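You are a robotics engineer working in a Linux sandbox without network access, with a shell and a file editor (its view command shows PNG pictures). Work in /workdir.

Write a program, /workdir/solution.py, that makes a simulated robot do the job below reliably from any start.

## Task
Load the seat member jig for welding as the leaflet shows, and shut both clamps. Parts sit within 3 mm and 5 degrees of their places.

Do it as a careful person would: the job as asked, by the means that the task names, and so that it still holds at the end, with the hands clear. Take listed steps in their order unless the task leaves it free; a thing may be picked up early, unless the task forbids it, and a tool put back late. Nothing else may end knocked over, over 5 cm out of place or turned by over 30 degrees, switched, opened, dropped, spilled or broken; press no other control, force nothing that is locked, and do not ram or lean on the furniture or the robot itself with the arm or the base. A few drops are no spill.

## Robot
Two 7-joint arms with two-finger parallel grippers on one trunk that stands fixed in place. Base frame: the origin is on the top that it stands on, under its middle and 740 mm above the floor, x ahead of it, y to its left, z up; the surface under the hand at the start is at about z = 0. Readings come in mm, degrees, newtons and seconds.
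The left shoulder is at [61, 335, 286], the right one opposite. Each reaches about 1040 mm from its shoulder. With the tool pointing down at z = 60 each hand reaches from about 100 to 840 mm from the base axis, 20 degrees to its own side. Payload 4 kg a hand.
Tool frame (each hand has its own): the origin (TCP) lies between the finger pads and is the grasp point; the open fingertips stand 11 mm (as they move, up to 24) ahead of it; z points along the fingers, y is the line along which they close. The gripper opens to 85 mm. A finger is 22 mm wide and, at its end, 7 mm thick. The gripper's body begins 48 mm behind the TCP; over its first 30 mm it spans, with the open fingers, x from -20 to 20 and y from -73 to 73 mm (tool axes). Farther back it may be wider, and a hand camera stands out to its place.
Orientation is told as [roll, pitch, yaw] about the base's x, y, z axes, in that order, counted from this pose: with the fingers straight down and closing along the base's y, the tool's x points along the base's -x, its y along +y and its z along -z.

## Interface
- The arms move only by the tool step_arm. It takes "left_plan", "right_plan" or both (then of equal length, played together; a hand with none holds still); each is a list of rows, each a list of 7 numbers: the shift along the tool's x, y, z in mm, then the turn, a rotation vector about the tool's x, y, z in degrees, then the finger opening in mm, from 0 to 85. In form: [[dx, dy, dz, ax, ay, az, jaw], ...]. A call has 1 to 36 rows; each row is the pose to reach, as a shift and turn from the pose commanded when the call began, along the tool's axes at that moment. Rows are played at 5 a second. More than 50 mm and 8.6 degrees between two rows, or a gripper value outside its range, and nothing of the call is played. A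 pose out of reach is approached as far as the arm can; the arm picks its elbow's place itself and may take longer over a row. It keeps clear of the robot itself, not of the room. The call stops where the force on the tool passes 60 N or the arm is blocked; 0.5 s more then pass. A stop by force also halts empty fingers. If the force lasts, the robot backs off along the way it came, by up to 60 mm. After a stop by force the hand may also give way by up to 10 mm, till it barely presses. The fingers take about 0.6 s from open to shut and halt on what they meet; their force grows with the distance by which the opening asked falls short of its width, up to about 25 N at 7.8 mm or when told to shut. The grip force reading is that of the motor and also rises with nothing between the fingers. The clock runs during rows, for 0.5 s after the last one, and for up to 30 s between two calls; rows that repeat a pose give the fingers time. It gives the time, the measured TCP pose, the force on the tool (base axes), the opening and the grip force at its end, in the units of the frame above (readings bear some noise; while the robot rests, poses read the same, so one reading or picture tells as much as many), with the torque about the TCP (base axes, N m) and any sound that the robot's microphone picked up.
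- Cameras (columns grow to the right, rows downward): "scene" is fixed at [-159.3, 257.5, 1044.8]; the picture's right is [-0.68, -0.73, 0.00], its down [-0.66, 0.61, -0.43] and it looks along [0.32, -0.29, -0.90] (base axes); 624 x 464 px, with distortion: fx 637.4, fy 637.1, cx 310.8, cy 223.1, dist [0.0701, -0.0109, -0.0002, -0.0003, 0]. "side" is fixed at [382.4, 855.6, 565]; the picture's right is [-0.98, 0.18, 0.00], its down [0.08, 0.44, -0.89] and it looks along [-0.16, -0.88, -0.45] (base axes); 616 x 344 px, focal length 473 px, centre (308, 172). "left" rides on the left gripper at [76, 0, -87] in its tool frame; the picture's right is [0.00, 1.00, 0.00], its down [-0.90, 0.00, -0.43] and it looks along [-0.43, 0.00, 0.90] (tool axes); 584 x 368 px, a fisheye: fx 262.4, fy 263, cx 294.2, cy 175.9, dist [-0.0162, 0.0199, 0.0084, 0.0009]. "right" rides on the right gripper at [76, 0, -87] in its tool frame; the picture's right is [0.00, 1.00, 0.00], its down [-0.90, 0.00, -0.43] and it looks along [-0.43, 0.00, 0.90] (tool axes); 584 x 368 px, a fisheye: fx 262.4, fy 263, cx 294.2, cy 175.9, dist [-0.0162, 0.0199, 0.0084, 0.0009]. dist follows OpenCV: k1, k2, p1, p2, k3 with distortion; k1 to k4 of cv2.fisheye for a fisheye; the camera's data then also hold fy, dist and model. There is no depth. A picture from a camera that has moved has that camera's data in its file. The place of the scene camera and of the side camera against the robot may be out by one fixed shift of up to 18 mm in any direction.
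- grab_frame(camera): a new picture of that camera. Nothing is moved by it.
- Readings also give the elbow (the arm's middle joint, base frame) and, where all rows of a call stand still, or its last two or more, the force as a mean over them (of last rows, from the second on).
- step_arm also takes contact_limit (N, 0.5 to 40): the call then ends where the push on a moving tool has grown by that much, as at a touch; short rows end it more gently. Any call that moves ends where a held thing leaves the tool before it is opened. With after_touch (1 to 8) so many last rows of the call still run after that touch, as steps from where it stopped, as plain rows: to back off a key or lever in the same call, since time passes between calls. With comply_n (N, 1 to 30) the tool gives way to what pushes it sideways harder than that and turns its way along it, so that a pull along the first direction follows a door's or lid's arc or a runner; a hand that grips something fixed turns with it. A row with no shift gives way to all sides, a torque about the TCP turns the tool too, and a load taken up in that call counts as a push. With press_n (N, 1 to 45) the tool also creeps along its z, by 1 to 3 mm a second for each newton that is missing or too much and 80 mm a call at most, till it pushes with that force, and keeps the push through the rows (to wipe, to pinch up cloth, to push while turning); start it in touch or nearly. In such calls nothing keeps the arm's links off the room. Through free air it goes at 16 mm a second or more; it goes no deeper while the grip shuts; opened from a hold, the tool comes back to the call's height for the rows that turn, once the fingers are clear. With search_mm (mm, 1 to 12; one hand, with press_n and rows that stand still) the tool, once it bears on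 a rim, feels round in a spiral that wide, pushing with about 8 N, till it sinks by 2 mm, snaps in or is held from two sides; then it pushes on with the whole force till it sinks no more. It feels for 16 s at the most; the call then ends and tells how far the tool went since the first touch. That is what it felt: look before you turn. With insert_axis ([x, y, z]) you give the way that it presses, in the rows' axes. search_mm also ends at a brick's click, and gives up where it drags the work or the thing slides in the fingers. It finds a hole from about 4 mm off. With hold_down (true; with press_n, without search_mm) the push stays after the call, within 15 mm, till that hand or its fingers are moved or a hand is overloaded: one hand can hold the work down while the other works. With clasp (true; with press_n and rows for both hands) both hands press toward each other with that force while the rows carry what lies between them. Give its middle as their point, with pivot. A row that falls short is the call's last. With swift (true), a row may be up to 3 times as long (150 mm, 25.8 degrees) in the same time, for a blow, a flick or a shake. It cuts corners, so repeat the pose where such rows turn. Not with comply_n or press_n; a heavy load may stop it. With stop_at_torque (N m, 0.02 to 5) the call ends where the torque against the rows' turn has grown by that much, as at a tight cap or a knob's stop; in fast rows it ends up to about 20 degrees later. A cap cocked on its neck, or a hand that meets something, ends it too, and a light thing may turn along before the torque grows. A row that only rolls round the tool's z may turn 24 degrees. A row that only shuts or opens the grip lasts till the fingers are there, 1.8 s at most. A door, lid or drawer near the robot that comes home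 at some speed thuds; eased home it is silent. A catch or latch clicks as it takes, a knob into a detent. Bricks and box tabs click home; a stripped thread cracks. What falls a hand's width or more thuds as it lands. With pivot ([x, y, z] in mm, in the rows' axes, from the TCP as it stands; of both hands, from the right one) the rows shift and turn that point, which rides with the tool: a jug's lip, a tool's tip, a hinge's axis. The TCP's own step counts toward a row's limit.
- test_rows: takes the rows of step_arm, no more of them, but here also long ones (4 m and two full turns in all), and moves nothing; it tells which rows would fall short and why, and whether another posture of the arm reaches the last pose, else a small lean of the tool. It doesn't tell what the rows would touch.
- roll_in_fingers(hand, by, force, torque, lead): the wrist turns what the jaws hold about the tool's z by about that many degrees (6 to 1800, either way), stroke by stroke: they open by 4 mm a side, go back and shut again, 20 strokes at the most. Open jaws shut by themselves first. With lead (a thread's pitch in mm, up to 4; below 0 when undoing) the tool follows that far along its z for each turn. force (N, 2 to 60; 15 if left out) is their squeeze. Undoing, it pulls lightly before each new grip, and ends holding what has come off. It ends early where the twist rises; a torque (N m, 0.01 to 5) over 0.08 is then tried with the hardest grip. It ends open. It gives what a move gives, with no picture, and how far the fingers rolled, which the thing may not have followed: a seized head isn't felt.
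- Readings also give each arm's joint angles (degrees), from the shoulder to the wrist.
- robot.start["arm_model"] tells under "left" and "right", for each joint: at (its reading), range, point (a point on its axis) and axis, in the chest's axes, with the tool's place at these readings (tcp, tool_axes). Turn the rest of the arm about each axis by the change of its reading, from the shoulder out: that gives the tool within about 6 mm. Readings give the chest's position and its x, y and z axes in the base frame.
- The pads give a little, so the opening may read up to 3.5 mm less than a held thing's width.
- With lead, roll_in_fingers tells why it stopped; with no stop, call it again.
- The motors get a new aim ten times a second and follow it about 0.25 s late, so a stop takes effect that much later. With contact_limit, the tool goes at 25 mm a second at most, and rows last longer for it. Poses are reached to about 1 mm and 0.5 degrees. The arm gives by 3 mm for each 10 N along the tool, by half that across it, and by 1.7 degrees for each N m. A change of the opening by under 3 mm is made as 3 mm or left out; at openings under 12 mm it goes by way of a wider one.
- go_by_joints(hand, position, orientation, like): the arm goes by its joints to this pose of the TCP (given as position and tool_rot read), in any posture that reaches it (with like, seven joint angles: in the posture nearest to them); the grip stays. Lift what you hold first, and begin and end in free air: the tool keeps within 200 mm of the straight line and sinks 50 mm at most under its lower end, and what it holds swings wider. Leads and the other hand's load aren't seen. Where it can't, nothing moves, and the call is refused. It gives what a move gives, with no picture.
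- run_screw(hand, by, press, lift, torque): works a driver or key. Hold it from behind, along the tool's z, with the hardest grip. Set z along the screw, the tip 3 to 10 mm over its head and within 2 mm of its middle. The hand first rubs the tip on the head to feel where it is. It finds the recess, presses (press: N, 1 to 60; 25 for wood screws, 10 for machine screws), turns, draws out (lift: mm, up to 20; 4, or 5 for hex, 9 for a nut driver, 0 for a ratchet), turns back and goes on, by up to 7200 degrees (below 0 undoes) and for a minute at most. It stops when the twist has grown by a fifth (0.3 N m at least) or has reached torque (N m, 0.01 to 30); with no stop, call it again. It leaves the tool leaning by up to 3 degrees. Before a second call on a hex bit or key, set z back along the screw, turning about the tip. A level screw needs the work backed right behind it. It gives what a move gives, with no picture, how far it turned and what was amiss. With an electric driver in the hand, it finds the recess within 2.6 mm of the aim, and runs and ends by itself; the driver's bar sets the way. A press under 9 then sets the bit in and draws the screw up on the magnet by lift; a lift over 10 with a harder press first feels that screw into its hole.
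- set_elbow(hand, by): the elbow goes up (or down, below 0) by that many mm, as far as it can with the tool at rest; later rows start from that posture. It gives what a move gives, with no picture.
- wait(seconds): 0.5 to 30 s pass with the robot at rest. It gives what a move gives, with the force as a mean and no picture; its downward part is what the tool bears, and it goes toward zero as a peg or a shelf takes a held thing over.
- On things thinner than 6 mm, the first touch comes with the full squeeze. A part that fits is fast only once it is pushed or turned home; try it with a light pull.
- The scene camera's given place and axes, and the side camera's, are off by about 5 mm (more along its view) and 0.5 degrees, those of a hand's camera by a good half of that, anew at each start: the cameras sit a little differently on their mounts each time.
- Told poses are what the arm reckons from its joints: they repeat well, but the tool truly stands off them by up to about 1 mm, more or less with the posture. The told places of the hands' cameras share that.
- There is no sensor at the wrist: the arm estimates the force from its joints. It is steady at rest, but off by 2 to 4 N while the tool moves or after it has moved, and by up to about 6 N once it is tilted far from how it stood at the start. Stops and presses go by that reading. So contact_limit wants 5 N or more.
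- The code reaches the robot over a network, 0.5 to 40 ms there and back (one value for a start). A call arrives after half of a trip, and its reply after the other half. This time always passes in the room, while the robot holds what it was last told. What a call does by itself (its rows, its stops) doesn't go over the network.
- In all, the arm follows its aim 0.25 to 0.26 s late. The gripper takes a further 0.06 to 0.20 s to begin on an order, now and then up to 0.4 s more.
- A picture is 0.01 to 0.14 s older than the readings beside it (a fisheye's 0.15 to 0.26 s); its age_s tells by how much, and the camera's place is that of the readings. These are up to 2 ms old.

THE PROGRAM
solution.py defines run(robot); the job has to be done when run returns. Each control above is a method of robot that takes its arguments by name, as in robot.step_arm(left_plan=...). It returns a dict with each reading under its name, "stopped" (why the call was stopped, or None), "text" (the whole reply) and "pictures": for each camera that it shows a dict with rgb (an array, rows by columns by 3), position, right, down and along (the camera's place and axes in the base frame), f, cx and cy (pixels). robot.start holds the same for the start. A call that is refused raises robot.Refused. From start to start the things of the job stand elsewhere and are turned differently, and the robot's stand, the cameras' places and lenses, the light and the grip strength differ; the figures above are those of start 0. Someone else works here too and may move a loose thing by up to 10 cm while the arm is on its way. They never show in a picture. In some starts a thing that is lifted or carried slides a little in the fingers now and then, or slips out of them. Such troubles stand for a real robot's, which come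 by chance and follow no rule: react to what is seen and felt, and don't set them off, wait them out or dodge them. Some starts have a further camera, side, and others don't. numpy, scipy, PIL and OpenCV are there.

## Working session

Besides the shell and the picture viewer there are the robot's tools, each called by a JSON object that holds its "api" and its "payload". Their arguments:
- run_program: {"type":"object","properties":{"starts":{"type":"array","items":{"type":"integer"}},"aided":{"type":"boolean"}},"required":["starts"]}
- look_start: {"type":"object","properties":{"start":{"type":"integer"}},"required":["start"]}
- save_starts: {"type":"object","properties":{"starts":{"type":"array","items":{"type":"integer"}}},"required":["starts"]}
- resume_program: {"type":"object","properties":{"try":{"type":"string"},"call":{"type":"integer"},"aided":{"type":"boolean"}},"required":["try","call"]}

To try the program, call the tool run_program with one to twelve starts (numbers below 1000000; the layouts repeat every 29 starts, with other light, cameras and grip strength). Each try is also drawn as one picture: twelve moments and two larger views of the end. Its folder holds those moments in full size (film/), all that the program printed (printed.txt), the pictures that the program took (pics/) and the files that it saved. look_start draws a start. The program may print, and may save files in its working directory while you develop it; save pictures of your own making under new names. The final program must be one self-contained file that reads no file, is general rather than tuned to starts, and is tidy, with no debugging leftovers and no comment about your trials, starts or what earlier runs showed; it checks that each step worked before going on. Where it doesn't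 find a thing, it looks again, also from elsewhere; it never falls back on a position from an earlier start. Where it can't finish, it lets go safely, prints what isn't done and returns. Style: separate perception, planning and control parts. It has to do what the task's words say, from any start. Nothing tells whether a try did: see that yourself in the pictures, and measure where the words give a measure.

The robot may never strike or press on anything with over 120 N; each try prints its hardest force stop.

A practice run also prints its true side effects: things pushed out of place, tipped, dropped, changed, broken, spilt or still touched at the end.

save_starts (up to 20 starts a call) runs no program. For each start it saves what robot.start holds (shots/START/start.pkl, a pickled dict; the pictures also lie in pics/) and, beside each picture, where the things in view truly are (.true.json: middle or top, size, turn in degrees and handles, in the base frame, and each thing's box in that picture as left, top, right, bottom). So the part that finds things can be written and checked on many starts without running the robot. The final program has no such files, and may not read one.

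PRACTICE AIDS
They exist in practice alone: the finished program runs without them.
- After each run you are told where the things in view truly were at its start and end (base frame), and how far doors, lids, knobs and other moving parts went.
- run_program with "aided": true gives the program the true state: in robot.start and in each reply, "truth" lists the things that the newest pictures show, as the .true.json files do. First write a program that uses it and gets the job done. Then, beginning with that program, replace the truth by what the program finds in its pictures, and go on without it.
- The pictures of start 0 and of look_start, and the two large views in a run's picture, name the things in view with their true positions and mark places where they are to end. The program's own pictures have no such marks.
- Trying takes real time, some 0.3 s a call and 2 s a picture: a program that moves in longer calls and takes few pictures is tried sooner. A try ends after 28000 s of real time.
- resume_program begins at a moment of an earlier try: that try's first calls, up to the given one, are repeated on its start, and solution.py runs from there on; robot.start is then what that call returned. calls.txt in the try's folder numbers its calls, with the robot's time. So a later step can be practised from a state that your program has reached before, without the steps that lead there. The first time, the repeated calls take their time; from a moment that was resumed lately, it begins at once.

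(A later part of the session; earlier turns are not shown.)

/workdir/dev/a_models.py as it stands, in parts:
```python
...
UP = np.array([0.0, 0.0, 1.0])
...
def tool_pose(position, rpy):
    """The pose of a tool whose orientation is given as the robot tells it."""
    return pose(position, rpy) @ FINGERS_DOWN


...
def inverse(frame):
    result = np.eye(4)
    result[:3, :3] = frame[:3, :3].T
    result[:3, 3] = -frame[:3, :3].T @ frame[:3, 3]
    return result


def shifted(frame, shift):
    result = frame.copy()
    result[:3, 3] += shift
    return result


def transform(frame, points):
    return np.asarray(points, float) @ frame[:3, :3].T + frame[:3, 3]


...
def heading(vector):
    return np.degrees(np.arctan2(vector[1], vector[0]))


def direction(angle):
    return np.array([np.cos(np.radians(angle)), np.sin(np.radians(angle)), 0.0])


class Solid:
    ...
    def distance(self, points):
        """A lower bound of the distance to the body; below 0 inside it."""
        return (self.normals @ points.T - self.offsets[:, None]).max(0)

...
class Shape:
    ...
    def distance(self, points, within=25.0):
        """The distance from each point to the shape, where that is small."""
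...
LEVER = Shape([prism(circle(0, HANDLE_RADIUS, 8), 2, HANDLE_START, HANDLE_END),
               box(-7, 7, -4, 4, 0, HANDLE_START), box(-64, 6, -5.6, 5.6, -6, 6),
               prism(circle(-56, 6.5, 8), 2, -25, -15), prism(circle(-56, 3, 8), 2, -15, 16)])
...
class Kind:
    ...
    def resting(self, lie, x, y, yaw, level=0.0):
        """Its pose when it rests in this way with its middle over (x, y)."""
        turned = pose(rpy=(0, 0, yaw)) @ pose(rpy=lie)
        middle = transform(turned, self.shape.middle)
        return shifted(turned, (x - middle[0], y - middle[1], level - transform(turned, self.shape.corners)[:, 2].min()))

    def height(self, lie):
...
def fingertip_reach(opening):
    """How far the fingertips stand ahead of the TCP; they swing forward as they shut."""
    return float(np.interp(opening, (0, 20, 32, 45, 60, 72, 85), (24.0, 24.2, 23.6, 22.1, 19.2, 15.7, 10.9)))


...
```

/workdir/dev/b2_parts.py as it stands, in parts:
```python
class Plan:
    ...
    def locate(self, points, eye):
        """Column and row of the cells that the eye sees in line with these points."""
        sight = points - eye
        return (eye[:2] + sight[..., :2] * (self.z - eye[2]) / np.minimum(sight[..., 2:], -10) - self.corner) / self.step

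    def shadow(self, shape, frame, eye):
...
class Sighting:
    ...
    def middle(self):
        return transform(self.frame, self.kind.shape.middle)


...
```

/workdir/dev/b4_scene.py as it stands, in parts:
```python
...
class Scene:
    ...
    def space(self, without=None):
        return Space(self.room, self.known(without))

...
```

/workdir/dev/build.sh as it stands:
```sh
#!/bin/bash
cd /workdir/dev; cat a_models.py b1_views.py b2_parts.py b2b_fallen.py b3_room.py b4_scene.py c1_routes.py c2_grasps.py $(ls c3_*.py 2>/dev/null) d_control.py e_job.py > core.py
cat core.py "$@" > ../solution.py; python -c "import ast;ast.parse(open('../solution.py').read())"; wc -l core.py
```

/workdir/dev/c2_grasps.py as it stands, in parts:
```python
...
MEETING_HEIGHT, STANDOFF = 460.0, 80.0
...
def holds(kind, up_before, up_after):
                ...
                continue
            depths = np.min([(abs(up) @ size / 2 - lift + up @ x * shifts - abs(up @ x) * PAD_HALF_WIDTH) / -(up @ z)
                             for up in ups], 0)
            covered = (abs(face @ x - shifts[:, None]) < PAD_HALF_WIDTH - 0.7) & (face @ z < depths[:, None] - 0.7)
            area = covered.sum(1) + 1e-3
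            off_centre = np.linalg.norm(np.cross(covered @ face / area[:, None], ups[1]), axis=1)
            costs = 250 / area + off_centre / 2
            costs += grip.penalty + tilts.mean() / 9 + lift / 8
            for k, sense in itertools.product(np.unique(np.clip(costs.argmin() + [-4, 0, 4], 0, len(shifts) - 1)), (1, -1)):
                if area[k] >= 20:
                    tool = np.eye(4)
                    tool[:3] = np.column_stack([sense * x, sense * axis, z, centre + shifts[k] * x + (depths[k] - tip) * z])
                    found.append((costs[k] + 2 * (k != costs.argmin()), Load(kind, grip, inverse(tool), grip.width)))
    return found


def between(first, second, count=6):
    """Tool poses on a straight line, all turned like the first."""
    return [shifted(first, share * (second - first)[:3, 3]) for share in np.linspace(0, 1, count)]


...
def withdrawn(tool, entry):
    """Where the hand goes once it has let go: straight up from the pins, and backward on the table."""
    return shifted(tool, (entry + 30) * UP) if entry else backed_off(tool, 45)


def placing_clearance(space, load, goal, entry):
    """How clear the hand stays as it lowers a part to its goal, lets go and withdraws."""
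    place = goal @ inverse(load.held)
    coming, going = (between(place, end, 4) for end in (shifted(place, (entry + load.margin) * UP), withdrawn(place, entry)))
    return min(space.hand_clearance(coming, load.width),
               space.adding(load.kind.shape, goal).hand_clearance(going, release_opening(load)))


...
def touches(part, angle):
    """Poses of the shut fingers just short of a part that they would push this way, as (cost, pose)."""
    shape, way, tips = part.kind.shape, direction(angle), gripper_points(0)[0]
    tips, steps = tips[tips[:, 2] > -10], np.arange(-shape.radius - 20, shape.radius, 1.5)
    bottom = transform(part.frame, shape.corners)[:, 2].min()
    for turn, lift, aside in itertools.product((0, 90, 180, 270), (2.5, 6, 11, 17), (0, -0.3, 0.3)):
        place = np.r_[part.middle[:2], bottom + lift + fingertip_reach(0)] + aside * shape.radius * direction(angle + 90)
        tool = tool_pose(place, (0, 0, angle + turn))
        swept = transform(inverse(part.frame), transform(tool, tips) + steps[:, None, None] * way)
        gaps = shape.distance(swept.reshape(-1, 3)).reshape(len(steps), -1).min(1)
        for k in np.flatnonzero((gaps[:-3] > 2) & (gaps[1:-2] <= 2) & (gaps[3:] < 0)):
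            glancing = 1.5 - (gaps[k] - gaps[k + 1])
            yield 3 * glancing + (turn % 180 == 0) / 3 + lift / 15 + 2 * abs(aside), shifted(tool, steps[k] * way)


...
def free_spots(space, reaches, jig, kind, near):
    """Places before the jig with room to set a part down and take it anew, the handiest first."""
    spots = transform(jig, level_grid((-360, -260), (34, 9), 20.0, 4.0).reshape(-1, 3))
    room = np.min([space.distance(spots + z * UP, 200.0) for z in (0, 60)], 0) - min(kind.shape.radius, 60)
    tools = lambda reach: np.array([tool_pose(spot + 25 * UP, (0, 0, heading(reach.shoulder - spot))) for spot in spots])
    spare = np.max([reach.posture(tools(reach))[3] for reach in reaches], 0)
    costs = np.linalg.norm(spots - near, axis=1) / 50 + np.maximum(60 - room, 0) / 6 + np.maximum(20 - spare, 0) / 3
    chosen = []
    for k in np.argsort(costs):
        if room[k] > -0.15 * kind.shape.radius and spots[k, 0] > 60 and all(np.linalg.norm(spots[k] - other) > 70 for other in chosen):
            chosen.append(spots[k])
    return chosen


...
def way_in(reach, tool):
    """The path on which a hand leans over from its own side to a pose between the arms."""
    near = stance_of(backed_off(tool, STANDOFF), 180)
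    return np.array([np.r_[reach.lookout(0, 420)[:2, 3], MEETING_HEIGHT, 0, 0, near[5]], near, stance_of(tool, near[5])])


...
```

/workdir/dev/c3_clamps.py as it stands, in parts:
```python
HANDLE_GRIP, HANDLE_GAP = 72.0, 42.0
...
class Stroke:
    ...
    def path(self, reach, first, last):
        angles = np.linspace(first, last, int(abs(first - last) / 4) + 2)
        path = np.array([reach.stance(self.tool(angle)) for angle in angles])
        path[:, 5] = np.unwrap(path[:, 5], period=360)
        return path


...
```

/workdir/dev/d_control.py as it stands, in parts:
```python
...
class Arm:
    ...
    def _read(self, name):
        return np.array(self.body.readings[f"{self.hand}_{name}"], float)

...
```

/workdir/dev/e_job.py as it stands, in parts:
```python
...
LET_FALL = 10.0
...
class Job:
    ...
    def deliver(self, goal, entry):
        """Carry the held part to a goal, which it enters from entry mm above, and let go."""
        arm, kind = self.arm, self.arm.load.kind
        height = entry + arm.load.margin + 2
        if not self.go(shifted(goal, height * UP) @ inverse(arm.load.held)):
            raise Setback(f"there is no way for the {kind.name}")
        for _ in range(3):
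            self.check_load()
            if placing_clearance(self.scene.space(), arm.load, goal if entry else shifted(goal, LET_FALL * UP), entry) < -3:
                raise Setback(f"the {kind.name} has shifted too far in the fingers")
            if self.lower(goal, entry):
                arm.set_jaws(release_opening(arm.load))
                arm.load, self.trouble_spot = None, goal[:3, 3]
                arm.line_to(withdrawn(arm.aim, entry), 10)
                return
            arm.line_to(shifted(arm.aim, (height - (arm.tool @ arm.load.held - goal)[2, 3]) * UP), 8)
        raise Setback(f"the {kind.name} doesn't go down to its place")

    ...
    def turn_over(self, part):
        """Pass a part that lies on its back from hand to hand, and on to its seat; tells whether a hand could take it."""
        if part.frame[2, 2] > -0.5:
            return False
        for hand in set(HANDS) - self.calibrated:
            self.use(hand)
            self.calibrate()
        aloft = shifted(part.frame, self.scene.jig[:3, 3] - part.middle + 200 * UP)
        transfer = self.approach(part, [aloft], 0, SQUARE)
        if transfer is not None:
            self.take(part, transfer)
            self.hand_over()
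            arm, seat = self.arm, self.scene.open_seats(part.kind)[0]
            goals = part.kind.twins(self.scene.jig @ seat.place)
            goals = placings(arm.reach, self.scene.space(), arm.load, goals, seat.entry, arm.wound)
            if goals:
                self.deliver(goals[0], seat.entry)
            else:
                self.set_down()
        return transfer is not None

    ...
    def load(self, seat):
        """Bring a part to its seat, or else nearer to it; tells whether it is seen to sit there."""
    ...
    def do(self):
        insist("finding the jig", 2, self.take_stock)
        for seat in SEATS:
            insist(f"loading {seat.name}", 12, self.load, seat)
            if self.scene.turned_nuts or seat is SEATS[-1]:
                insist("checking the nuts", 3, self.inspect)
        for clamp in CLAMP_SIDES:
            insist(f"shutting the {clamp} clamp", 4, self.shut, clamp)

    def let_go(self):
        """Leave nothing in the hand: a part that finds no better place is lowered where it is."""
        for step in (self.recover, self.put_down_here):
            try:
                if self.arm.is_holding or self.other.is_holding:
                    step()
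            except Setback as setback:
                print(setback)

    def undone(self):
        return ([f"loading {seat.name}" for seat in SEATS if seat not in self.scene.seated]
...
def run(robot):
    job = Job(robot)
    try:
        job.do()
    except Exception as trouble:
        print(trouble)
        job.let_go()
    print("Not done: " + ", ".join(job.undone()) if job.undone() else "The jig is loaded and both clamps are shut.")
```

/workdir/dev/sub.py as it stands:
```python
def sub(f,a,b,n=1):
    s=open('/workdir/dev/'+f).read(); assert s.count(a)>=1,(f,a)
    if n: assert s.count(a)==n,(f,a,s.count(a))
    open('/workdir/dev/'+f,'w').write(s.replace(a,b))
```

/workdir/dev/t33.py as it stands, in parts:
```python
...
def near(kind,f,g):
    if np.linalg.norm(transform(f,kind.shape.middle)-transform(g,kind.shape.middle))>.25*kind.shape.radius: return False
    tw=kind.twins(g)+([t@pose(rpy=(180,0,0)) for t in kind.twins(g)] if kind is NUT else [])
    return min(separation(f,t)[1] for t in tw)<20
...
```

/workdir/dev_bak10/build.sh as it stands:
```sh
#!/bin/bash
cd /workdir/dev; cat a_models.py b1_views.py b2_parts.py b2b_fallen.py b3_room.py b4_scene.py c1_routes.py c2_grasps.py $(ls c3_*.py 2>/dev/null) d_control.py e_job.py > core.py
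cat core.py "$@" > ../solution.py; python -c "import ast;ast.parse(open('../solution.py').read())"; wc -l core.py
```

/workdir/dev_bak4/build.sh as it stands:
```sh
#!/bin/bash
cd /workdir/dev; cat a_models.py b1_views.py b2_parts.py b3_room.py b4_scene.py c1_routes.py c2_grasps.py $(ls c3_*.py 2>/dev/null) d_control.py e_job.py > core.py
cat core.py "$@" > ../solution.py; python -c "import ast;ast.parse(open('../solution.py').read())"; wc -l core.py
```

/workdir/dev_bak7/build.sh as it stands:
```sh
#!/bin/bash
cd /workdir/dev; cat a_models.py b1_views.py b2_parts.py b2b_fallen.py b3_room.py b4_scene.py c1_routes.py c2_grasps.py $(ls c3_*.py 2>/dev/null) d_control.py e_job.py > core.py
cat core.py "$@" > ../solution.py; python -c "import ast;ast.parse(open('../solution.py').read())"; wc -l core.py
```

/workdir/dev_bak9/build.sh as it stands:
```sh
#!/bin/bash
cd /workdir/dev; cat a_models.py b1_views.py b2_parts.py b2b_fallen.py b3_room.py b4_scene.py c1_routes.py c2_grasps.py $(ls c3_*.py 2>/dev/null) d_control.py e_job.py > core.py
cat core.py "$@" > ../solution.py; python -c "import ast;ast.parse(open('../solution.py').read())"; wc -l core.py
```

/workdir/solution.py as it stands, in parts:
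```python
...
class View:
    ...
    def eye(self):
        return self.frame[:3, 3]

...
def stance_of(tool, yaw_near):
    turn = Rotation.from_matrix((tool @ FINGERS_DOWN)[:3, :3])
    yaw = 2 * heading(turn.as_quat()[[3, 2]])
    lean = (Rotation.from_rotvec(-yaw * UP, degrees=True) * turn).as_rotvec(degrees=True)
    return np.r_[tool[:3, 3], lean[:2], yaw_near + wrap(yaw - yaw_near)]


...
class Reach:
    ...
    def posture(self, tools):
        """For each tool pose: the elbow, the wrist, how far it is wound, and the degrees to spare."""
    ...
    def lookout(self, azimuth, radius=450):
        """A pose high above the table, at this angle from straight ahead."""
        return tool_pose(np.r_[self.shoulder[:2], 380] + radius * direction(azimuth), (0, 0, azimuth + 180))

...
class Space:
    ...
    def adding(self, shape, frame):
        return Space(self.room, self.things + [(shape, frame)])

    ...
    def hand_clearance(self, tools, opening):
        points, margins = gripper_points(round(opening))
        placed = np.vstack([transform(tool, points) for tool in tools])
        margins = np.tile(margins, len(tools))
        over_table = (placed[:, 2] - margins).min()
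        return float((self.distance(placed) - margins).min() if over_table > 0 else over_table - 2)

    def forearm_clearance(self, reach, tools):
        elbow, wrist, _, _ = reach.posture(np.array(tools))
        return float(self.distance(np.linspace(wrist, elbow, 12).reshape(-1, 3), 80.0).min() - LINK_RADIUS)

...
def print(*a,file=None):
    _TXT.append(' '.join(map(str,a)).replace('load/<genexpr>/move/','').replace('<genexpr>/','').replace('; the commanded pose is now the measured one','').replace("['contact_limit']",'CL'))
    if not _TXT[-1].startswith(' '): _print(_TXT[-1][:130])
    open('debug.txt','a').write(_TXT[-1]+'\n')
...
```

```bash
cd /workdir; cat dev/b3_room.py dev/b4_scene.py dev/c3_clamps.py
```

```text
class Room:
    """How high things may stand over each cell of the table, carved out of the pictures.

    Where a camera sees bare table, the whole ray is free. What no ray has freed counts
    as taken, up to the height above which nothing on the table reaches.
    """
    STEP, CEILING = 5.0, 280.0
    CORNER, SIZE = np.array([-250.0, -850.0]), (260, 350)

    def __init__(self):
        self.cells = level_grid(self.CORNER, self.SIZE, self.STEP)
        self.heights = np.full(self.cells.shape[:2], self.CEILING)
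        self._field = None

    def carve(self, view):
        free = cv2.erode(((view.bare > 0.85) * view.usable).astype(np.float32), np.ones((2, 2)))
        for z in np.arange(0, min(self.CEILING, view.eye[2] - 40), 10.0):
            taken = self.heights > z
            seen = sample(free, view.project(self.cells[taken] + z * UP)) > 0.9
            self.heights[taken] = np.where(seen, z, self.heights[taken])
        self._field = None

    def hand_over(self, shape, frame, margin):
        """Free the cells under a thing that is known by its shape from now on."""
        outline = (transform(frame, shape.corners)[:, :2] - self.CORNER) / self.STEP
        covered = np.zeros(self.heights.shape, np.uint8)
        cv2.fillConvexPoly(covered, cv2.convexHull(np.round(outline).astype(np.int32)), 1)
        self.heights[ndimage.distance_transform_edt(covered == 0) * self.STEP <= margin] = 0
        self._field = None

    def distance(self, points):
        """From each point to the nearest thing that is known only by its height."""
        if self._field is None:
            heights = ndimage.grey_opening(self.heights, size=3)
            levels = np.arange(0, self.CEILING + 60, self.STEP)
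            free = levels[:, None, None] >= heights
            self._field = (ndimage.distance_transform_edt(free) * self.STEP - self.STEP / 2).astype(np.float32)
        index = np.c_[points[:, 2], points[:, 1] - self.CORNER[1], points[:, 0] - self.CORNER[0]] / self.STEP
        return ndimage.map_coordinates(self._field, index.T, order=1, mode="nearest")


TABLE_SPREAD = 500.0


class Scene:
    """What is known of the work place: the jig, its clamps, the parts and the room."""

    def __init__(self):
        self.room = Room()
        self.jig = None
        self.clamps = dict.fromkeys(CLAMP_SIDES, CLAMP_OPEN)
        self.loose, self.seated = [], {}
        self.jig_views = []

    def mount(self, clamp):
        return self.jig @ clamp_mount(CLAMP_SIDES[clamp])

    def lever(self, clamp):
        return self.mount(clamp) @ pose(rpy=(0, self.clamps[clamp], 0))

    def on_jig(self, without=None):
        """The levers and the seated parts, as pairs of shape and pose."""
        return ([(LEVER, self.lever(clamp)) for clamp in self.clamps if clamp != without]
                + [(part.kind.shape, part.frame) for seat, part in self.seated.items() if without not in (seat, part)])

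    def known(self, without=None):
        """All things that are known by their shapes, apart from one sighting, seat or clamp."""
        things = [(TRUNK, np.eye(4))]
        if self.jig is not None:
            things += [(JIG, self.jig)] + self.on_jig(without)
        return things + [(part.kind.shape, part.frame) for part in self.loose if part is not without]

    def space(self, without=None):
        return Space(self.room, self.known(without))

    def find_jig(self, view):
        """Measure the jig in a hand's view from above; tells whether it was found."""
        self.jig = spot_jig([view])
        if self.jig is None:
            return False
        self.jig_views = []
        self.refine_jig([view], (8, 6, 4, 3, 2, 2))
        if edge_support([view], JIG, self.jig, self.on_jig()) < 0.55:
            self.jig = None
            view.mounts.clear()
            return False
        for shape, frame in [(JIG, self.jig), (Shape(TRUNK_FOOT), np.eye(4))] + self.on_jig():
            self.room.hand_over(shape, frame, 15)
        return True

    def refine_jig(self, views, reaches=(5, 4, 3, 2, 2)):
        """Fit the jig, and the cameras' mounts with it, to these views and to the earlier ones."""
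        self.jig_views += views
        cameras = tuple({view.camera: None for view in self.jig_views})
        self.jig = fit_shape(self.jig_views, JIG, self.jig, reaches, hiders=self.on_jig(), calibrate=cameras)

    def add_loose(self, parts):
        for part in parts:
            self.loose.append(part)
            self.room.hand_over(part.kind.shape, part.frame, 15)

    def next_parts(self, kind):
        """The loose parts of a kind; only those that have fallen on the jig if there are any, as they are in the way."""
        parts = [part for part in self.loose if part.kind is kind]
        return [part for part in parts if part.middle[2] > REST_TOP] or parts

    def neighbours(self, parts):
        """The other loose parts that lie close enough to these to be in a hand's way."""
        gap = lambda first, second: first.kind.shape.distance(transform(inverse(first.frame), second.middle[None]), 200.0)
        return [other for other in self.loose if other not in parts and any(gap(other, part) < 60 for part in parts)]

    def open_seats(self, kind):
        return [seat for seat in SEATS if seat.kind is kind and seat not in self.seated]

    def lacking(self, kind):
        """How many parts of a kind are neither seated nor seen lying about."""
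        return len(self.open_seats(kind)) - sum(part.kind is kind for part in self.loose)

    def is_new(self, find):
        """Whether a find is none of the parts that are known already."""
        return all(np.linalg.norm(find.middle - part.middle) > 7 for part in (*self.loose, *self.seated.values()))

    def note_seat(self, seat, views):
        """Tells whether at least half of these views show a part in this seat, and keeps its pose in mind."""
        goal, known = self.jig @ seat.place, self.known(seat)
        fits = sorted((fit_seated([view], seat.kind, goal, known) for view in views), key=lambda fit: fit[0])
        support, frame = fits[len(fits) // 2] if fits else (0.0, goal)
        is_seated = support > 0.57 and separation(goal, frame)[0] < 3 and (seat.kind is NUT or is_on_pins(frame, goal))
        if is_seated:
            frame = fit_seated(views, seat.kind, goal, known)[1] if len(views) > 1 else frame
            self.seated[seat] = Sighting(seat.kind, frame, support)
        return is_seated

    @property
    def turned_nuts(self):
        """The seats in which a nut doesn't stand square."""
        return [seat for seat, part in self.seated.items()
                if seat.kind is NUT and separation(part.frame, self.jig @ seat.place)[1] > 3.5]

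    @property
    def table_middle(self):
        return transform(self.jig, (-40, -80, 0))

    def find_laid_out(self, views):
        """Find the parts that lie upright round the jig."""
        for kind in KINDS:
            self.add_loose(find_parts(views, kind, [UPRIGHT], self.table_middle, TABLE_SPREAD, self.known(),
                                      self.lacking(kind)))

    def on_table(self, views, kind, centre, spread):
        """Forget the parts that are gone, and tell where others of this kind seem to lie on the table."""
        self.loose = [part for part in self.loose if not is_gone(views, part)]
        return find_parts(views, kind, kind.lies, centre, spread, self.known(), self.lacking(kind) + 1)

    def confirm_find(self, find, earlier, closer):
        """Keep a part in mind if views that had no share in finding it bear it out."""
        if closer:
            kind, known = find.kind, self.known()
            fits = find_fallen(earlier + closer, kind, find.middle, 12, known)
            fits.append(fit_fallen(earlier + closer, kind, find.frame, known))
            best = max(fits, key=lambda fit: fit.score)
            if best.score > 0.45 and self.is_new(best) and edge_support(closer, kind.shape, best.frame, known) > SURE:
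                self.add_loose([best])


HANDLE_GRIP, HANDLE_GAP = 72.0, 42.0


@dataclass
class Stroke:
    """How a hand swings a clamp's handle: it grips along the pivot's axis, and leans less or more on the way."""
    mount: np.ndarray
    start: float
    leans: tuple
    turn: int

    def tool(self, angle):
        lean = np.interp(angle, (0, self.start), self.leans[::-1])
        tool = self.mount @ pose(rpy=(0, lean, 0)) @ pose(rpy=(0, 0, self.turn)) @ FINGERS_DOWN
        tool[:3, 3] = transform(self.mount @ pose(rpy=(0, angle, 0)), HANDLE_GRIP * UP) - 11 * tool[:3, 2]
        return tool

    def hover(self, angle):
        return backed_off(self.tool(angle), HOVER)

    def path(self, reach, first, last):
        angles = np.linspace(first, last, int(abs(first - last) / 4) + 2)
        path = np.array([reach.stance(self.tool(angle)) for angle in angles])
        path[:, 5] = np.unwrap(path[:, 5], period=360)
        return path


def strokes(reach, space, mount, start):
    """An arm's ways to swing a handle from this angle till it is shut, as (cost, stroke), best first."""
    options, angles = [], np.linspace(start, 0, 7)
    for first, last, turn in itertools.product(range(-40, 41, 10), range(-40, 41, 10), (0, 180)):
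        stroke = Stroke(mount, start, (first, last), turn)
        tools = [stroke.hover(start)] + [stroke.tool(angle) for angle in angles] + [stroke.hover(0)]
        _, _, wound, spare = reach.posture(np.array(tools))
        if spare.min() > 1 and abs(np.diff(wound)).max() < 90:
            cost = (abs(first - 30) + abs(last) + max(0, last - first)) / 10 + max(0, 14 - spare.min()) / 3
            options.append((cost + abs(wound).max() / 150, stroke, tools))
    for cost, stroke, tools in sorted(options, key=lambda option: option[0]):
        levers = [mount @ pose(rpy=(0, angle, 0)) for angle in (start, *angles, 0)]
        if space.forearm_clearance(reach, tools) > 0 and all(
                space.adding(LEVER, lever).hand_clearance([tool], HANDLE_GAP) > 0 for tool, lever in zip(tools, levers)):
            yield cost, stroke
```

```bash
cd /workdir; cat dev/c1_routes.py
```

```text
# =============================================================================
# Planning: reach, clearance, routes, viewpoints and grasps
# =============================================================================
# A stance is a tool's pose as six numbers: its position, how it leans from straight down
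# about two level axes, and its yaw. The yaw isn't wrapped, so it also tells how far the
# wrist is wound. A path is an array of stances.

def stance_of(tool, yaw_near):
    turn = Rotation.from_matrix((tool @ FINGERS_DOWN)[:3, :3])
    yaw = 2 * heading(turn.as_quat()[[3, 2]])
    lean = (Rotation.from_rotvec(-yaw * UP, degrees=True) * turn).as_rotvec(degrees=True)
    return np.r_[tool[:3, 3], lean[:2], yaw_near + wrap(yaw - yaw_near)]


def tools_along(path):
    yaws, leans = (Rotation.from_rotvec(path[:, 3:] * axes, degrees=True) for axes in (UP, 1 - UP))
    tools = np.tile(np.eye(4), (len(path), 1, 1))
    tools[:, :3, :3], tools[:, :3, 3] = (yaws * leans).as_matrix(), path[:, :3]
    return tools @ FINGERS_DOWN


def subdivide(path, mm, degrees):
    """The same path in steps of at most this length and angle."""
    pieces = [path[:1]]
    for a, b in zip(path, path[1:]):
        count = max(np.linalg.norm(b[:3] - a[:3]) / mm, np.linalg.norm(b[3:] - a[3:]) / degrees)
        pieces.append(np.linspace(a, b, int(np.ceil(count)) + 1)[1:])
    return np.vstack(pieces)


LINK_RADIUS = 52.0
HAND_BALLS = np.array([(0, -42, -50, 32), (0, 42, -50, 32), (82, 0, -100, 28), (50, 0, -160, 55), (0, 0, -250, 48)])


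class Reach:
    """An arm's proportions, and what it reaches with its elbow up."""

    def __init__(self, start, hand):
        model = start["arm_model"][hand]
        points = np.array(start["chest position"]) + np.array(model["point"]) @ np.array(start["chest axes"])
        self.shoulder = np.r_[points[0, :2], points[1, 2]]
        self.upper_arm = np.linalg.norm(points[3] - points[1])
        self.forearm = np.linalg.norm(points[5] - points[3])
        self.hand_length = np.linalg.norm(np.subtract(model["tcp"], model["point"][5]))
        self.swing_sense = np.sign(model["axis"][0][2])
        self.roll_sense = np.sign(np.array(model["axis"][6]) @ np.array(model["tool_axes"][2]))
        self.outward = np.sign(self.shoulder[1])

    def stance(self, tool, wrist_angle=0.0):
        """The tool's stance with the wrist's last joint as near as can be to wrist_angle."""
        wrist = tool[:3, 3] - self.hand_length * tool[:3, 2]
        return stance_of(tool, heading(wrist - self.shoulder) + 180 - self.roll_sense * wrist_angle)

    def posture(self, tools):
        """For each tool pose: the elbow, the wrist, how far it is wound, and the degrees to spare."""
        along = tools[:, :3, 2]
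        wrist = tools[:, :3, 3] - self.hand_length * along
        span = np.linalg.norm(wrist - self.shoulder, axis=1)
        toward = unit(wrist - self.shoulder)
        sideways = unit(np.cross(UP, toward))
        foot = (span ** 2 + self.upper_arm ** 2 - self.forearm ** 2) / (2 * span)
        rise = np.sqrt(np.maximum(self.upper_arm ** 2 - foot ** 2, 0))
        elbow = self.shoulder + foot[:, None] * toward + rise[:, None] * np.cross(toward, sideways)
        lower = unit(wrist - elbow)
        angle = lambda a, b: np.degrees(np.arccos(np.clip(np.sum(a * b, 1), -1, 1)))
        bend, flex = angle(unit(elbow - self.shoulder), lower), angle(lower, along)
        hinge = unit(np.cross(lower, along))
        hinge *= np.where(np.sum(hinge * sideways, 1) < 0, -1, 1)[:, None]
        ahead = -tools[:, :3, 0]
        wound = np.degrees(np.arctan2(np.sum(ahead * hinge, 1), -np.sum(ahead * np.cross(along, hinge), 1)))
        off_axis = np.linalg.norm((wrist - self.shoulder)[:, :2], axis=1)
        spare = np.min([143 - bend, bend - 15, 112 - flex, flex - 8, 163 - abs(wound), (off_axis - 180) / 4,
                        self._own_clearance(tools, elbow) / 2], 0)
        return elbow, wrist, wound, np.where(span < self.upper_arm + self.forearm, spare, -90)

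    def _own_clearance(self, tools, elbow):
        """How clear the hand stays of its own upper arm and of the column under its shoulder."""
        balls = np.einsum("nij,kj->kni", tools[:, :3], np.insert(HAND_BALLS[:, :3], 3, 1, 1)) - self.shoulder
        gaps = []
        for link in (elbow - self.shoulder, -self.shoulder[2] * UP):
            share = np.clip(np.sum(balls * link, -1) / np.sum(link * link, -1), 0, 1)
            gaps.append(np.linalg.norm(balls - share[..., None] * link, axis=2) - HAND_BALLS[:, 3:])
        return np.min(gaps, (0, 1)) - LINK_RADIUS

    def spare(self, *tools):
        return self.posture(np.array(tools))[3].min()

    def can_follow(self, path):
        """Whether the whole path is in reach, apart from a beginning that leads into it."""
        _, _, wound, spare = self.posture(tools_along(subdivide(path, 20, 6)))
        first = np.argmax(spare > 0)
        return bool(first < 6 and np.all(spare[first:] > 0) and np.all(abs(np.diff(wound[first:])) < 250))

    def lookout(self, azimuth, radius=450):
        """A pose high above the table, at this angle from straight ahead."""
        return tool_pose(np.r_[self.shoulder[:2], 380] + radius * direction(azimuth), (0, 0, azimuth + 180))

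    def usual_joints(self, azimuth):
        """About how the joints stand at a lookout, with the elbow up and the wrist unwound."""
        return [float(self.swing_sense * azimuth), 15.0, 0.0, 80.0, 0.0, 85.0, 0.0]

    def parkings(self):
        """Where the hand can wait, off to its own side, while the other one works."""
        return [self.lookout(azimuth * self.outward, radius) for azimuth, radius in ((70, 330), (60, 420), (35, 400))]


@lru_cache(maxsize=None)
def gripper_points(opening):
    """Points on the gripper, and the clearance that each should keep."""
    points, margins = [], []
    for solid, margin in gripper_solids(opening):
        spacing = 4.0 if margin <= 1 else 2.2 * margin
        lower, upper = np.split(solid.corners, 2)
        middle = Solid(np.vstack([lower + (upper - lower) * k for k in (0.33, 0.67)]))
        points.append(np.vstack([solid.edge_points(spacing), middle.edge_points(2 * spacing)]))
        margins.append(np.full(len(points[-1]), margin))
    points, unique = np.unique(np.vstack(points).round(1), axis=0, return_index=True)
    return points, np.concatenate(margins)[unique]


@dataclass(frozen=True, eq=False)
class Load:
    """A held part: its kind, the faces by which it is held, its pose in the tool's frame and its width there."""
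    kind: Kind
    grip: Grip
    held: np.ndarray
    width: float

    @property
    def margin(self):
        """The room that it needs on its way, in case it tips in the fingers."""
        return 9 + 0.1 * self.kind.shape.radius


class Space:
    """The room and the things known by their shapes, for telling how clear a hand stays."""

    def __init__(self, room, things):
        self.room, self.things = room, things

    def adding(self, shape, frame):
        return Space(self.room, self.things + [(shape, frame)])

    def distance(self, points, within=25.0):
        result = self.room.distance(points) - 3
        for shape, frame in self.things:
            result = np.minimum(result, shape.distance(transform(inverse(frame), points), within))
        return result

    def hand_clearance(self, tools, opening):
        points, margins = gripper_points(round(opening))
        placed = np.vstack([transform(tool, points) for tool in tools])
        margins = np.tile(margins, len(tools))
        over_table = (placed[:, 2] - margins).min()
        return float((self.distance(placed) - margins).min() if over_table > 0 else over_table - 2)

    def forearm_clearance(self, reach, tools):
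        elbow, wrist, _, _ = reach.posture(np.array(tools))
        return float(self.distance(np.linspace(wrist, elbow, 12).reshape(-1, 3), 80.0).min() - LINK_RADIUS)

    def load_clearance(self, tools, load):
        points = transform(load.held, load.kind.shape.points[::3])
        placed = np.vstack([transform(tool, points) for tool in tools])
        return float(min(self.distance(placed).min(), placed[:, 2].min()))

    def in_sight(self, eye, point):
        """Whether nothing stands between an eye and a point."""
        ray = np.linspace(point + 25 * unit(eye - point), eye, 50)
        return self.distance(ray).min() > 0


TRAVEL_MARGIN = 10.0


def waypoints(reach, start, goal):
    """The stances that a route may pass: its ends, above its ends, and round the arm's shoulder."""
    levels = (100, 150, 210, 330)
    stances = [np.r_[end[:2], z, end[3:]] for end in (start, goal) for z in levels if z > end[2] + 10]
    for radius, azimuth, z in itertools.product((320, 450, 580), range(-100, 101, 25), levels):
        place = np.r_[reach.shoulder[:2], z] + radius * direction(azimuth)
        stances += [np.r_[place, turn] for turn in (start[3:], goal[3:], (0, 0, azimuth + 180))]
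    stances = np.array(stances)
    return np.vstack([start, goal, stances[reach.posture(tools_along(stances))[3] > 6]])


def routes(reach, space, start, goal, opening, load=None):
    """Clear ways from one stance to another, the shortest first; a load is carried low.

    Near its ends a way may be as tight as the ends themselves are.
    """
    def clearance(path):
        tools = tools_along(path)
        carried = np.inf if load is None else space.load_clearance(tools, load) - load.margin
        return min(space.hand_clearance(tools, opening) - TRAVEL_MARGIN, space.forearm_clearance(reach, tools), carried)

    stances = waypoints(reach, start, goal)
    at_ends = [min(0.0, clearance(end[None]) - 0.5) for end in (start, goal)]
    steps = stances[:, None] - stances
    lengths = np.linalg.norm(steps[..., :3], axis=2) + 1.5 * np.linalg.norm(steps[..., 3:], axis=2)
    costs = 60 + lengths * (1 if load is None else 1 + (stances[:, None, 2] + stances[:, 2]) / 300)

    @lru_cache(maxsize=None)
    def is_clear(*legs):
        path = subdivide(stances[list(legs)], 12, 5)
        needed = np.min([np.where(np.linalg.norm(path[:, :3] - end[:3], axis=1) < 70, least, 0.0)
                         for end, least in zip(stances, at_ends)], 0)
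        return reach.can_follow(stances[list(legs)]) and all(
            clearance(path[needed == least]) >= least for least in np.unique(needed))

    for _ in range(250):
        totals, before = csgraph.dijkstra(costs, indices=0, return_predecessors=True)
        if np.isinf(totals[1]):
            return
        way = [1]
        while way[0]:
            way.insert(0, before[way[0]])
        blocked = [k for k in way[1:-1] if not is_clear(k)]
        costs[blocked, :] = costs[:, blocked] = np.inf
        if not blocked:
            legs = list(zip(way, way[1:]))
            barred = next((leg for leg in legs if not is_clear(*leg)), None)
            if barred is None:
                yield stances[way]
            costs[barred or max(legs, key=lambda leg: lengths[leg])] = np.inf


def viewpoints(reach, space, point, distance, now, facing=None, avoid=()):
    """Tool poses from which the hand's camera sees a point from about this far, the handiest first.

    facing asks for a yaw or its opposite; avoid lists eyes that have had their look.
    """
    options = []
    for yaw, tilt, stretch in itertools.product(range(0, 360, 15), (0, -15, 15, -30, 30), (1.0, 1.25, 1.6)):
        tool = tool_pose((0, 0, 0), (0, tilt, yaw))
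        tool[:3, 3] = point - tool[:3, :3] @ (45 - 0.15 * stretch * distance, 0, stretch * distance - 87)
        eye = transform(tool, HAND_EYE)
        cost = abs(tilt) / 10 + 6 * (stretch - 1) + abs(reach.stance(tool)[5] - now[5]) / 120
        if facing is not None:
            cost += abs(wrap(2 * (yaw - facing))) / 20
        cost += sum(8 * np.exp(-(np.linalg.norm(eye - other) / 110) ** 2) for other in avoid)
        options.append((cost, tool, eye))
    spare = reach.posture(np.array([tool for _, tool, _ in options]))[3]
    for cost, tool, eye in sorted(itertools.compress(options, spare > 4), key=lambda option: option[0]):
        if space.hand_clearance([tool], JAW_OPEN) > 8 and (space.in_sight(eye, point) or tool[2, 3] > Room.CEILING):
            yield tool


def calibration_ring(reach, jig, now):
    """Three tool poses over the jig that face different ways, the nearest end first."""
    rings = []
    for along, across in itertools.product(range(-240, 241, 30), (0, -60, -120)):
        point = transform(jig, (along, across, 200))
        yaws = heading(point - reach.shoulder) + np.array([70, 180, 290])
        tools = [tool_pose(point + 20 * direction(yaw), (0, 0, yaw)) for yaw in yaws]
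        rings.append((np.hypot(along, across) + 30 * max(0, 8 - reach.spare(*tools)), tools))
    tools = min(rings, key=lambda ring: ring[0])[1]
    return min(tools, tools[::-1], key=lambda order: abs(reach.stance(order[0])[5] - now[5]))
```

```bash
cd /workdir; dev/build.sh; awk 'length>120{print FILENAME": "FNR": "length}' dev/[a-e]*_*.py; python - <<'E'
import ast,re,collections
src=open('solution.py').read();t=ast.parse(src)
names=collections.Counter()
for n in ast.walk(t):
    if isinstance(n,ast.Name) and isinstance(n.ctx,ast.Load): names[n.id]+=1
    if isinstance(n,ast.Attribute) and isinstance(n.ctx,ast.Load): names[n.attr]+=1
for n in ast.walk(t):
    if isinstance(n,(ast.FunctionDef,ast.ClassDef)) and not names[n.name] and not n.name.startswith('__'): print('unused def',n.name)
    if isinstance(n,ast.Name) and isinstance(n.ctx,ast.Store) and not names[n.id]: print('unused name',n.id,n.lineno)
    if isinstance(n,ast.Attribute) and isinstance(n.ctx,ast.Store) and not names[n.attr]: print('unused attr',n.attr,n.lineno)
for f in ast.walk(t):
    if isinstance(f,ast.FunctionDef):
        loads={n.id for n in ast.walk(f) if isinstance(n,ast.Name) and isinstance(n.ctx,ast.Load)}
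        st={n.id for n in ast.walk(f) if isinstance(n,ast.Name) and isinstance(n.ctx,ast.Store)}|{a.arg for a in f.args.args}
        u=st-loads-{'_','self'}
        if u: print('unused local',f.name,u)
E
```

```text
2527 core.py
dev/a_models.py: 296: 121
dev/b2_parts.py: 14: 121
dev/b4_scene.py: 64: 121
dev/b4_scene.py: 70: 122
dev/c2_grasps.py: 44: 124
dev/c2_grasps.py: 47: 124
dev/c2_grasps.py: 100: 125
dev/c2_grasps.py: 216: 121
dev/c2_grasps.py: 248: 121
dev/c2_grasps.py: 253: 135
dev/c2_grasps.py: 298: 121
dev/c3_clamps.py: 43: 121
dev/e_job.py: 278: 124
dev/e_job.py: 327: 122
dev/e_survey.py: 9: 136
dev/e_survey.py: 19: 184
unused def run
unused def force
unused name _ 1362
unused name _ 2511
unused name _ 758
unused name _ 937
unused name _ 1523
unused name _ 1523
unused name _ 1579
unused name _ 1579
unused name _ 1645
unused name _ 2247
unused name _ 614
unused name _ 626
unused name volume 895
unused name volume 897
unused name _ 1242
unused name _ 1242
unused name _ 1310
unused name _ 1310
unused name _ 1611
unused name _ 1774
unused name _ 1774
unused name _ 1864
unused name _ 1864
unused name _ 1864
unused name _ 1864
unused name _ 2166
unused name _ 2335
unused name _ 2450
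unused name _ 634
unused name _ 941
unused name _ 2454
unused name _ 396
unused name _ 1737
unused name _ 1737
unused name _ 2170
unused name _ 1394
unused name _ 1394
unused local match_silhouettes {'score'}
unused local edge_volumes {'volume'}
```

```bash
cd /workdir; cat dev/sub.py; cat > /tmp/tidy.py <<'E'
import sys; sys.path.insert(0,'/workdir/dev')
from sub import sub
sub('d_control.py','''    @property
    def force(self):
        return self._read("ft_force")

''','')
sub('a_models.py','''        return shifted(turned, (x - middle[0], y - middle[1], level - transform(turned, self.shape.corners)[:, 2].min()))
''','''        bottom = transform(turned, self.shape.corners)[:, 2].min()
        return shifted(turned, (x - middle[0], y - middle[1], level - bottom))
''')
sub('b2_parts.py','''        return (eye[:2] + sight[..., :2] * (self.z - eye[2]) / np.minimum(sight[..., 2:], -10) - self.corner) / self.step
''','''        on_plan = eye[:2] + sight[..., :2] * (self.z - eye[2]) / np.minimum(sight[..., 2:], -10)
        return (on_plan - self.corner) / self.step
''')
sub('b4_scene.py','''"""The loose parts of a kind; only those that have fallen on the jig if there are any, as they are in the way."""''',
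 '''"""The loose parts of a kind; if some have fallen on the jig, only these, as they are in the way."""''')
sub('b4_scene.py','''        gap = lambda first, second: first.kind.shape.distance(transform(inverse(first.frame), second.middle[None]), 200.0)
''','''        def gap(first, second):
            return first.kind.shape.distance(transform(inverse(first.frame), second.middle[None]), 200.0)

''')
sub('c2_grasps.py','''            for k, sense in itertools.product(np.unique(np.clip(costs.argmin() + [-4, 0, 4], 0, len(shifts) - 1)), (1, -1)):
                if area[k] >= 20:
                    tool = np.eye(4)
                    tool[:3] = np.column_stack([sense * x, sense * axis, z, centre + shifts[k] * x + (depths[k] - tip) * z])
''','''            near_best = np.unique(np.clip(costs.argmin() + [-4, 0, 4], 0, len(shifts) - 1))
            for k, sense in itertools.product(near_best, (1, -1)):
                if area[k] >= 20:
                    tool, origin = np.eye(4), centre + shifts[k] * x + (depths[k] - tip) * z
                    tool[:3] = np.column_stack([sense * x, sense * axis, z, origin])
''')
sub('c2_grasps.py','''    coming, going = (between(place, end, 4) for end in (shifted(place, (entry + load.margin) * UP), withdrawn(place, entry)))
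''','''    coming = between(place, shifted(place, (entry + load.margin) * UP), 4)
    going = between(place, withdrawn(place, entry), 4)
''')
sub('c2_grasps.py','''        place = np.r_[part.middle[:2], bottom + lift + fingertip_reach(0)] + aside * shape.radius * direction(angle + 90)
        tool = tool_pose(place, (0, 0, angle + turn))
''','''        place = np.r_[part.middle[:2], bottom + lift + fingertip_reach(0)]
        tool = tool_pose(place + aside * shape.radius * direction(angle + 90), (0, 0, angle + turn))
''')
sub('c2_grasps.py','''    tools = lambda reach: np.array([tool_pose(spot + 25 * UP, (0, 0, heading(reach.shoulder - spot))) for spot in spots])
    spare = np.max([reach.posture(tools(reach))[3] for reach in reaches], 0)
''','''    tools = [[tool_pose(spot + 25 * UP, (0, 0, heading(reach.shoulder - spot))) for spot in spots] for reach in reaches]
    spare = np.max([reach.posture(np.array(own))[3] for reach, own in zip(reaches, tools)], 0)
''')
sub('c2_grasps.py','''        if room[k] > -0.15 * kind.shape.radius and spots[k, 0] > 60 and all(np.linalg.norm(spots[k] - other) > 70 for other in chosen):
''','''        is_apart = all(np.linalg.norm(spots[k] - other) > 70 for other in chosen)
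        if is_apart and room[k] > -0.15 * kind.shape.radius and spots[k, 0] > 60:
''')
sub('c2_grasps.py','''    return np.array([np.r_[reach.lookout(0, 420)[:2, 3], MEETING_HEIGHT, 0, 0, near[5]], near, stance_of(tool, near[5])])
''','''    own_side = np.r_[reach.lookout(0, 420)[:2, 3], MEETING_HEIGHT, 0, 0, near[5]]
    return np.array([own_side, near, stance_of(tool, near[5])])
''')
sub('c3_clamps.py','''        if space.forearm_clearance(reach, tools) > 0 and all(
                space.adding(LEVER, lever).hand_clearance([tool], HANDLE_GAP) > 0 for tool, lever in zip(tools, levers)):
''','''        gaps = (space.adding(LEVER, lever).hand_clearance([tool], HANDLE_GAP) for tool, lever in zip(tools, levers))
        if space.forearm_clearance(reach, tools) > 0 and all(gap > 0 for gap in gaps):
''')
sub('e_job.py','''        height = entry + arm.load.margin + 2
        if not self.go''','''        height, release = entry + arm.load.margin + 2, goal if entry else shifted(goal, LET_FALL * UP)
        if not self.go''')
sub('e_job.py','''arm.load, goal if entry else shifted(goal, LET_FALL * UP), entry) < -3:''','''arm.load, release, entry) < -3:''')
sub('e_job.py','''"""Pass a part that lies on its back from hand to hand, and on to its seat; tells whether a hand could take it."""''',
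 '''"""Pass a part that lies on its back from hand to hand, and on to its seat; tells whether it was taken."""''')
sub('e_job.py','''{seat.name}", 12, self.load''','''{seat.name}", 16, self.load''')
sub('e_job.py','''            except Setback as setback:
                print(setback)

    def undone''','''            except Exception as trouble:
                print(trouble)

    def undone''')
E
python /tmp/tidy.py; dev/build.sh; awk 'length>120{print FILENAME": "FNR": "length}' solution.py; grep -n "\.force" dev/z_*.py; dev/build.sh z_debug.py
```

```text
def sub(f,a,b,n=1):
    s=open('/workdir/dev/'+f).read(); assert s.count(a)>=1,(f,a)
    if n: assert s.count(a)==n,(f,a,s.count(a))
    open('/workdir/dev/'+f,'w').write(s.replace(a,b))
2531 core.py
dev/z_probe2.py:14:        a.set_jaws(gap);a.line_to(at(80),5);a.settle();f0=a.force;out=[]
dev/z_probe2.py:17:            out.append((z,round(a.tool[2,3],1),round((a.force-f0)[2],1)))
dev/z_probe2.py:18:            if (a.force-f0)[2]>9: break
dev/z_probe2.py:20:        print(gap,round(w,1),'tip z',round(zt-fingertip_reach(w),1),np.array(out[-3:]).tolist(),(a.force-f0),transform(inverse(jig),a.tool[:3,3]))
2531 core.py
```

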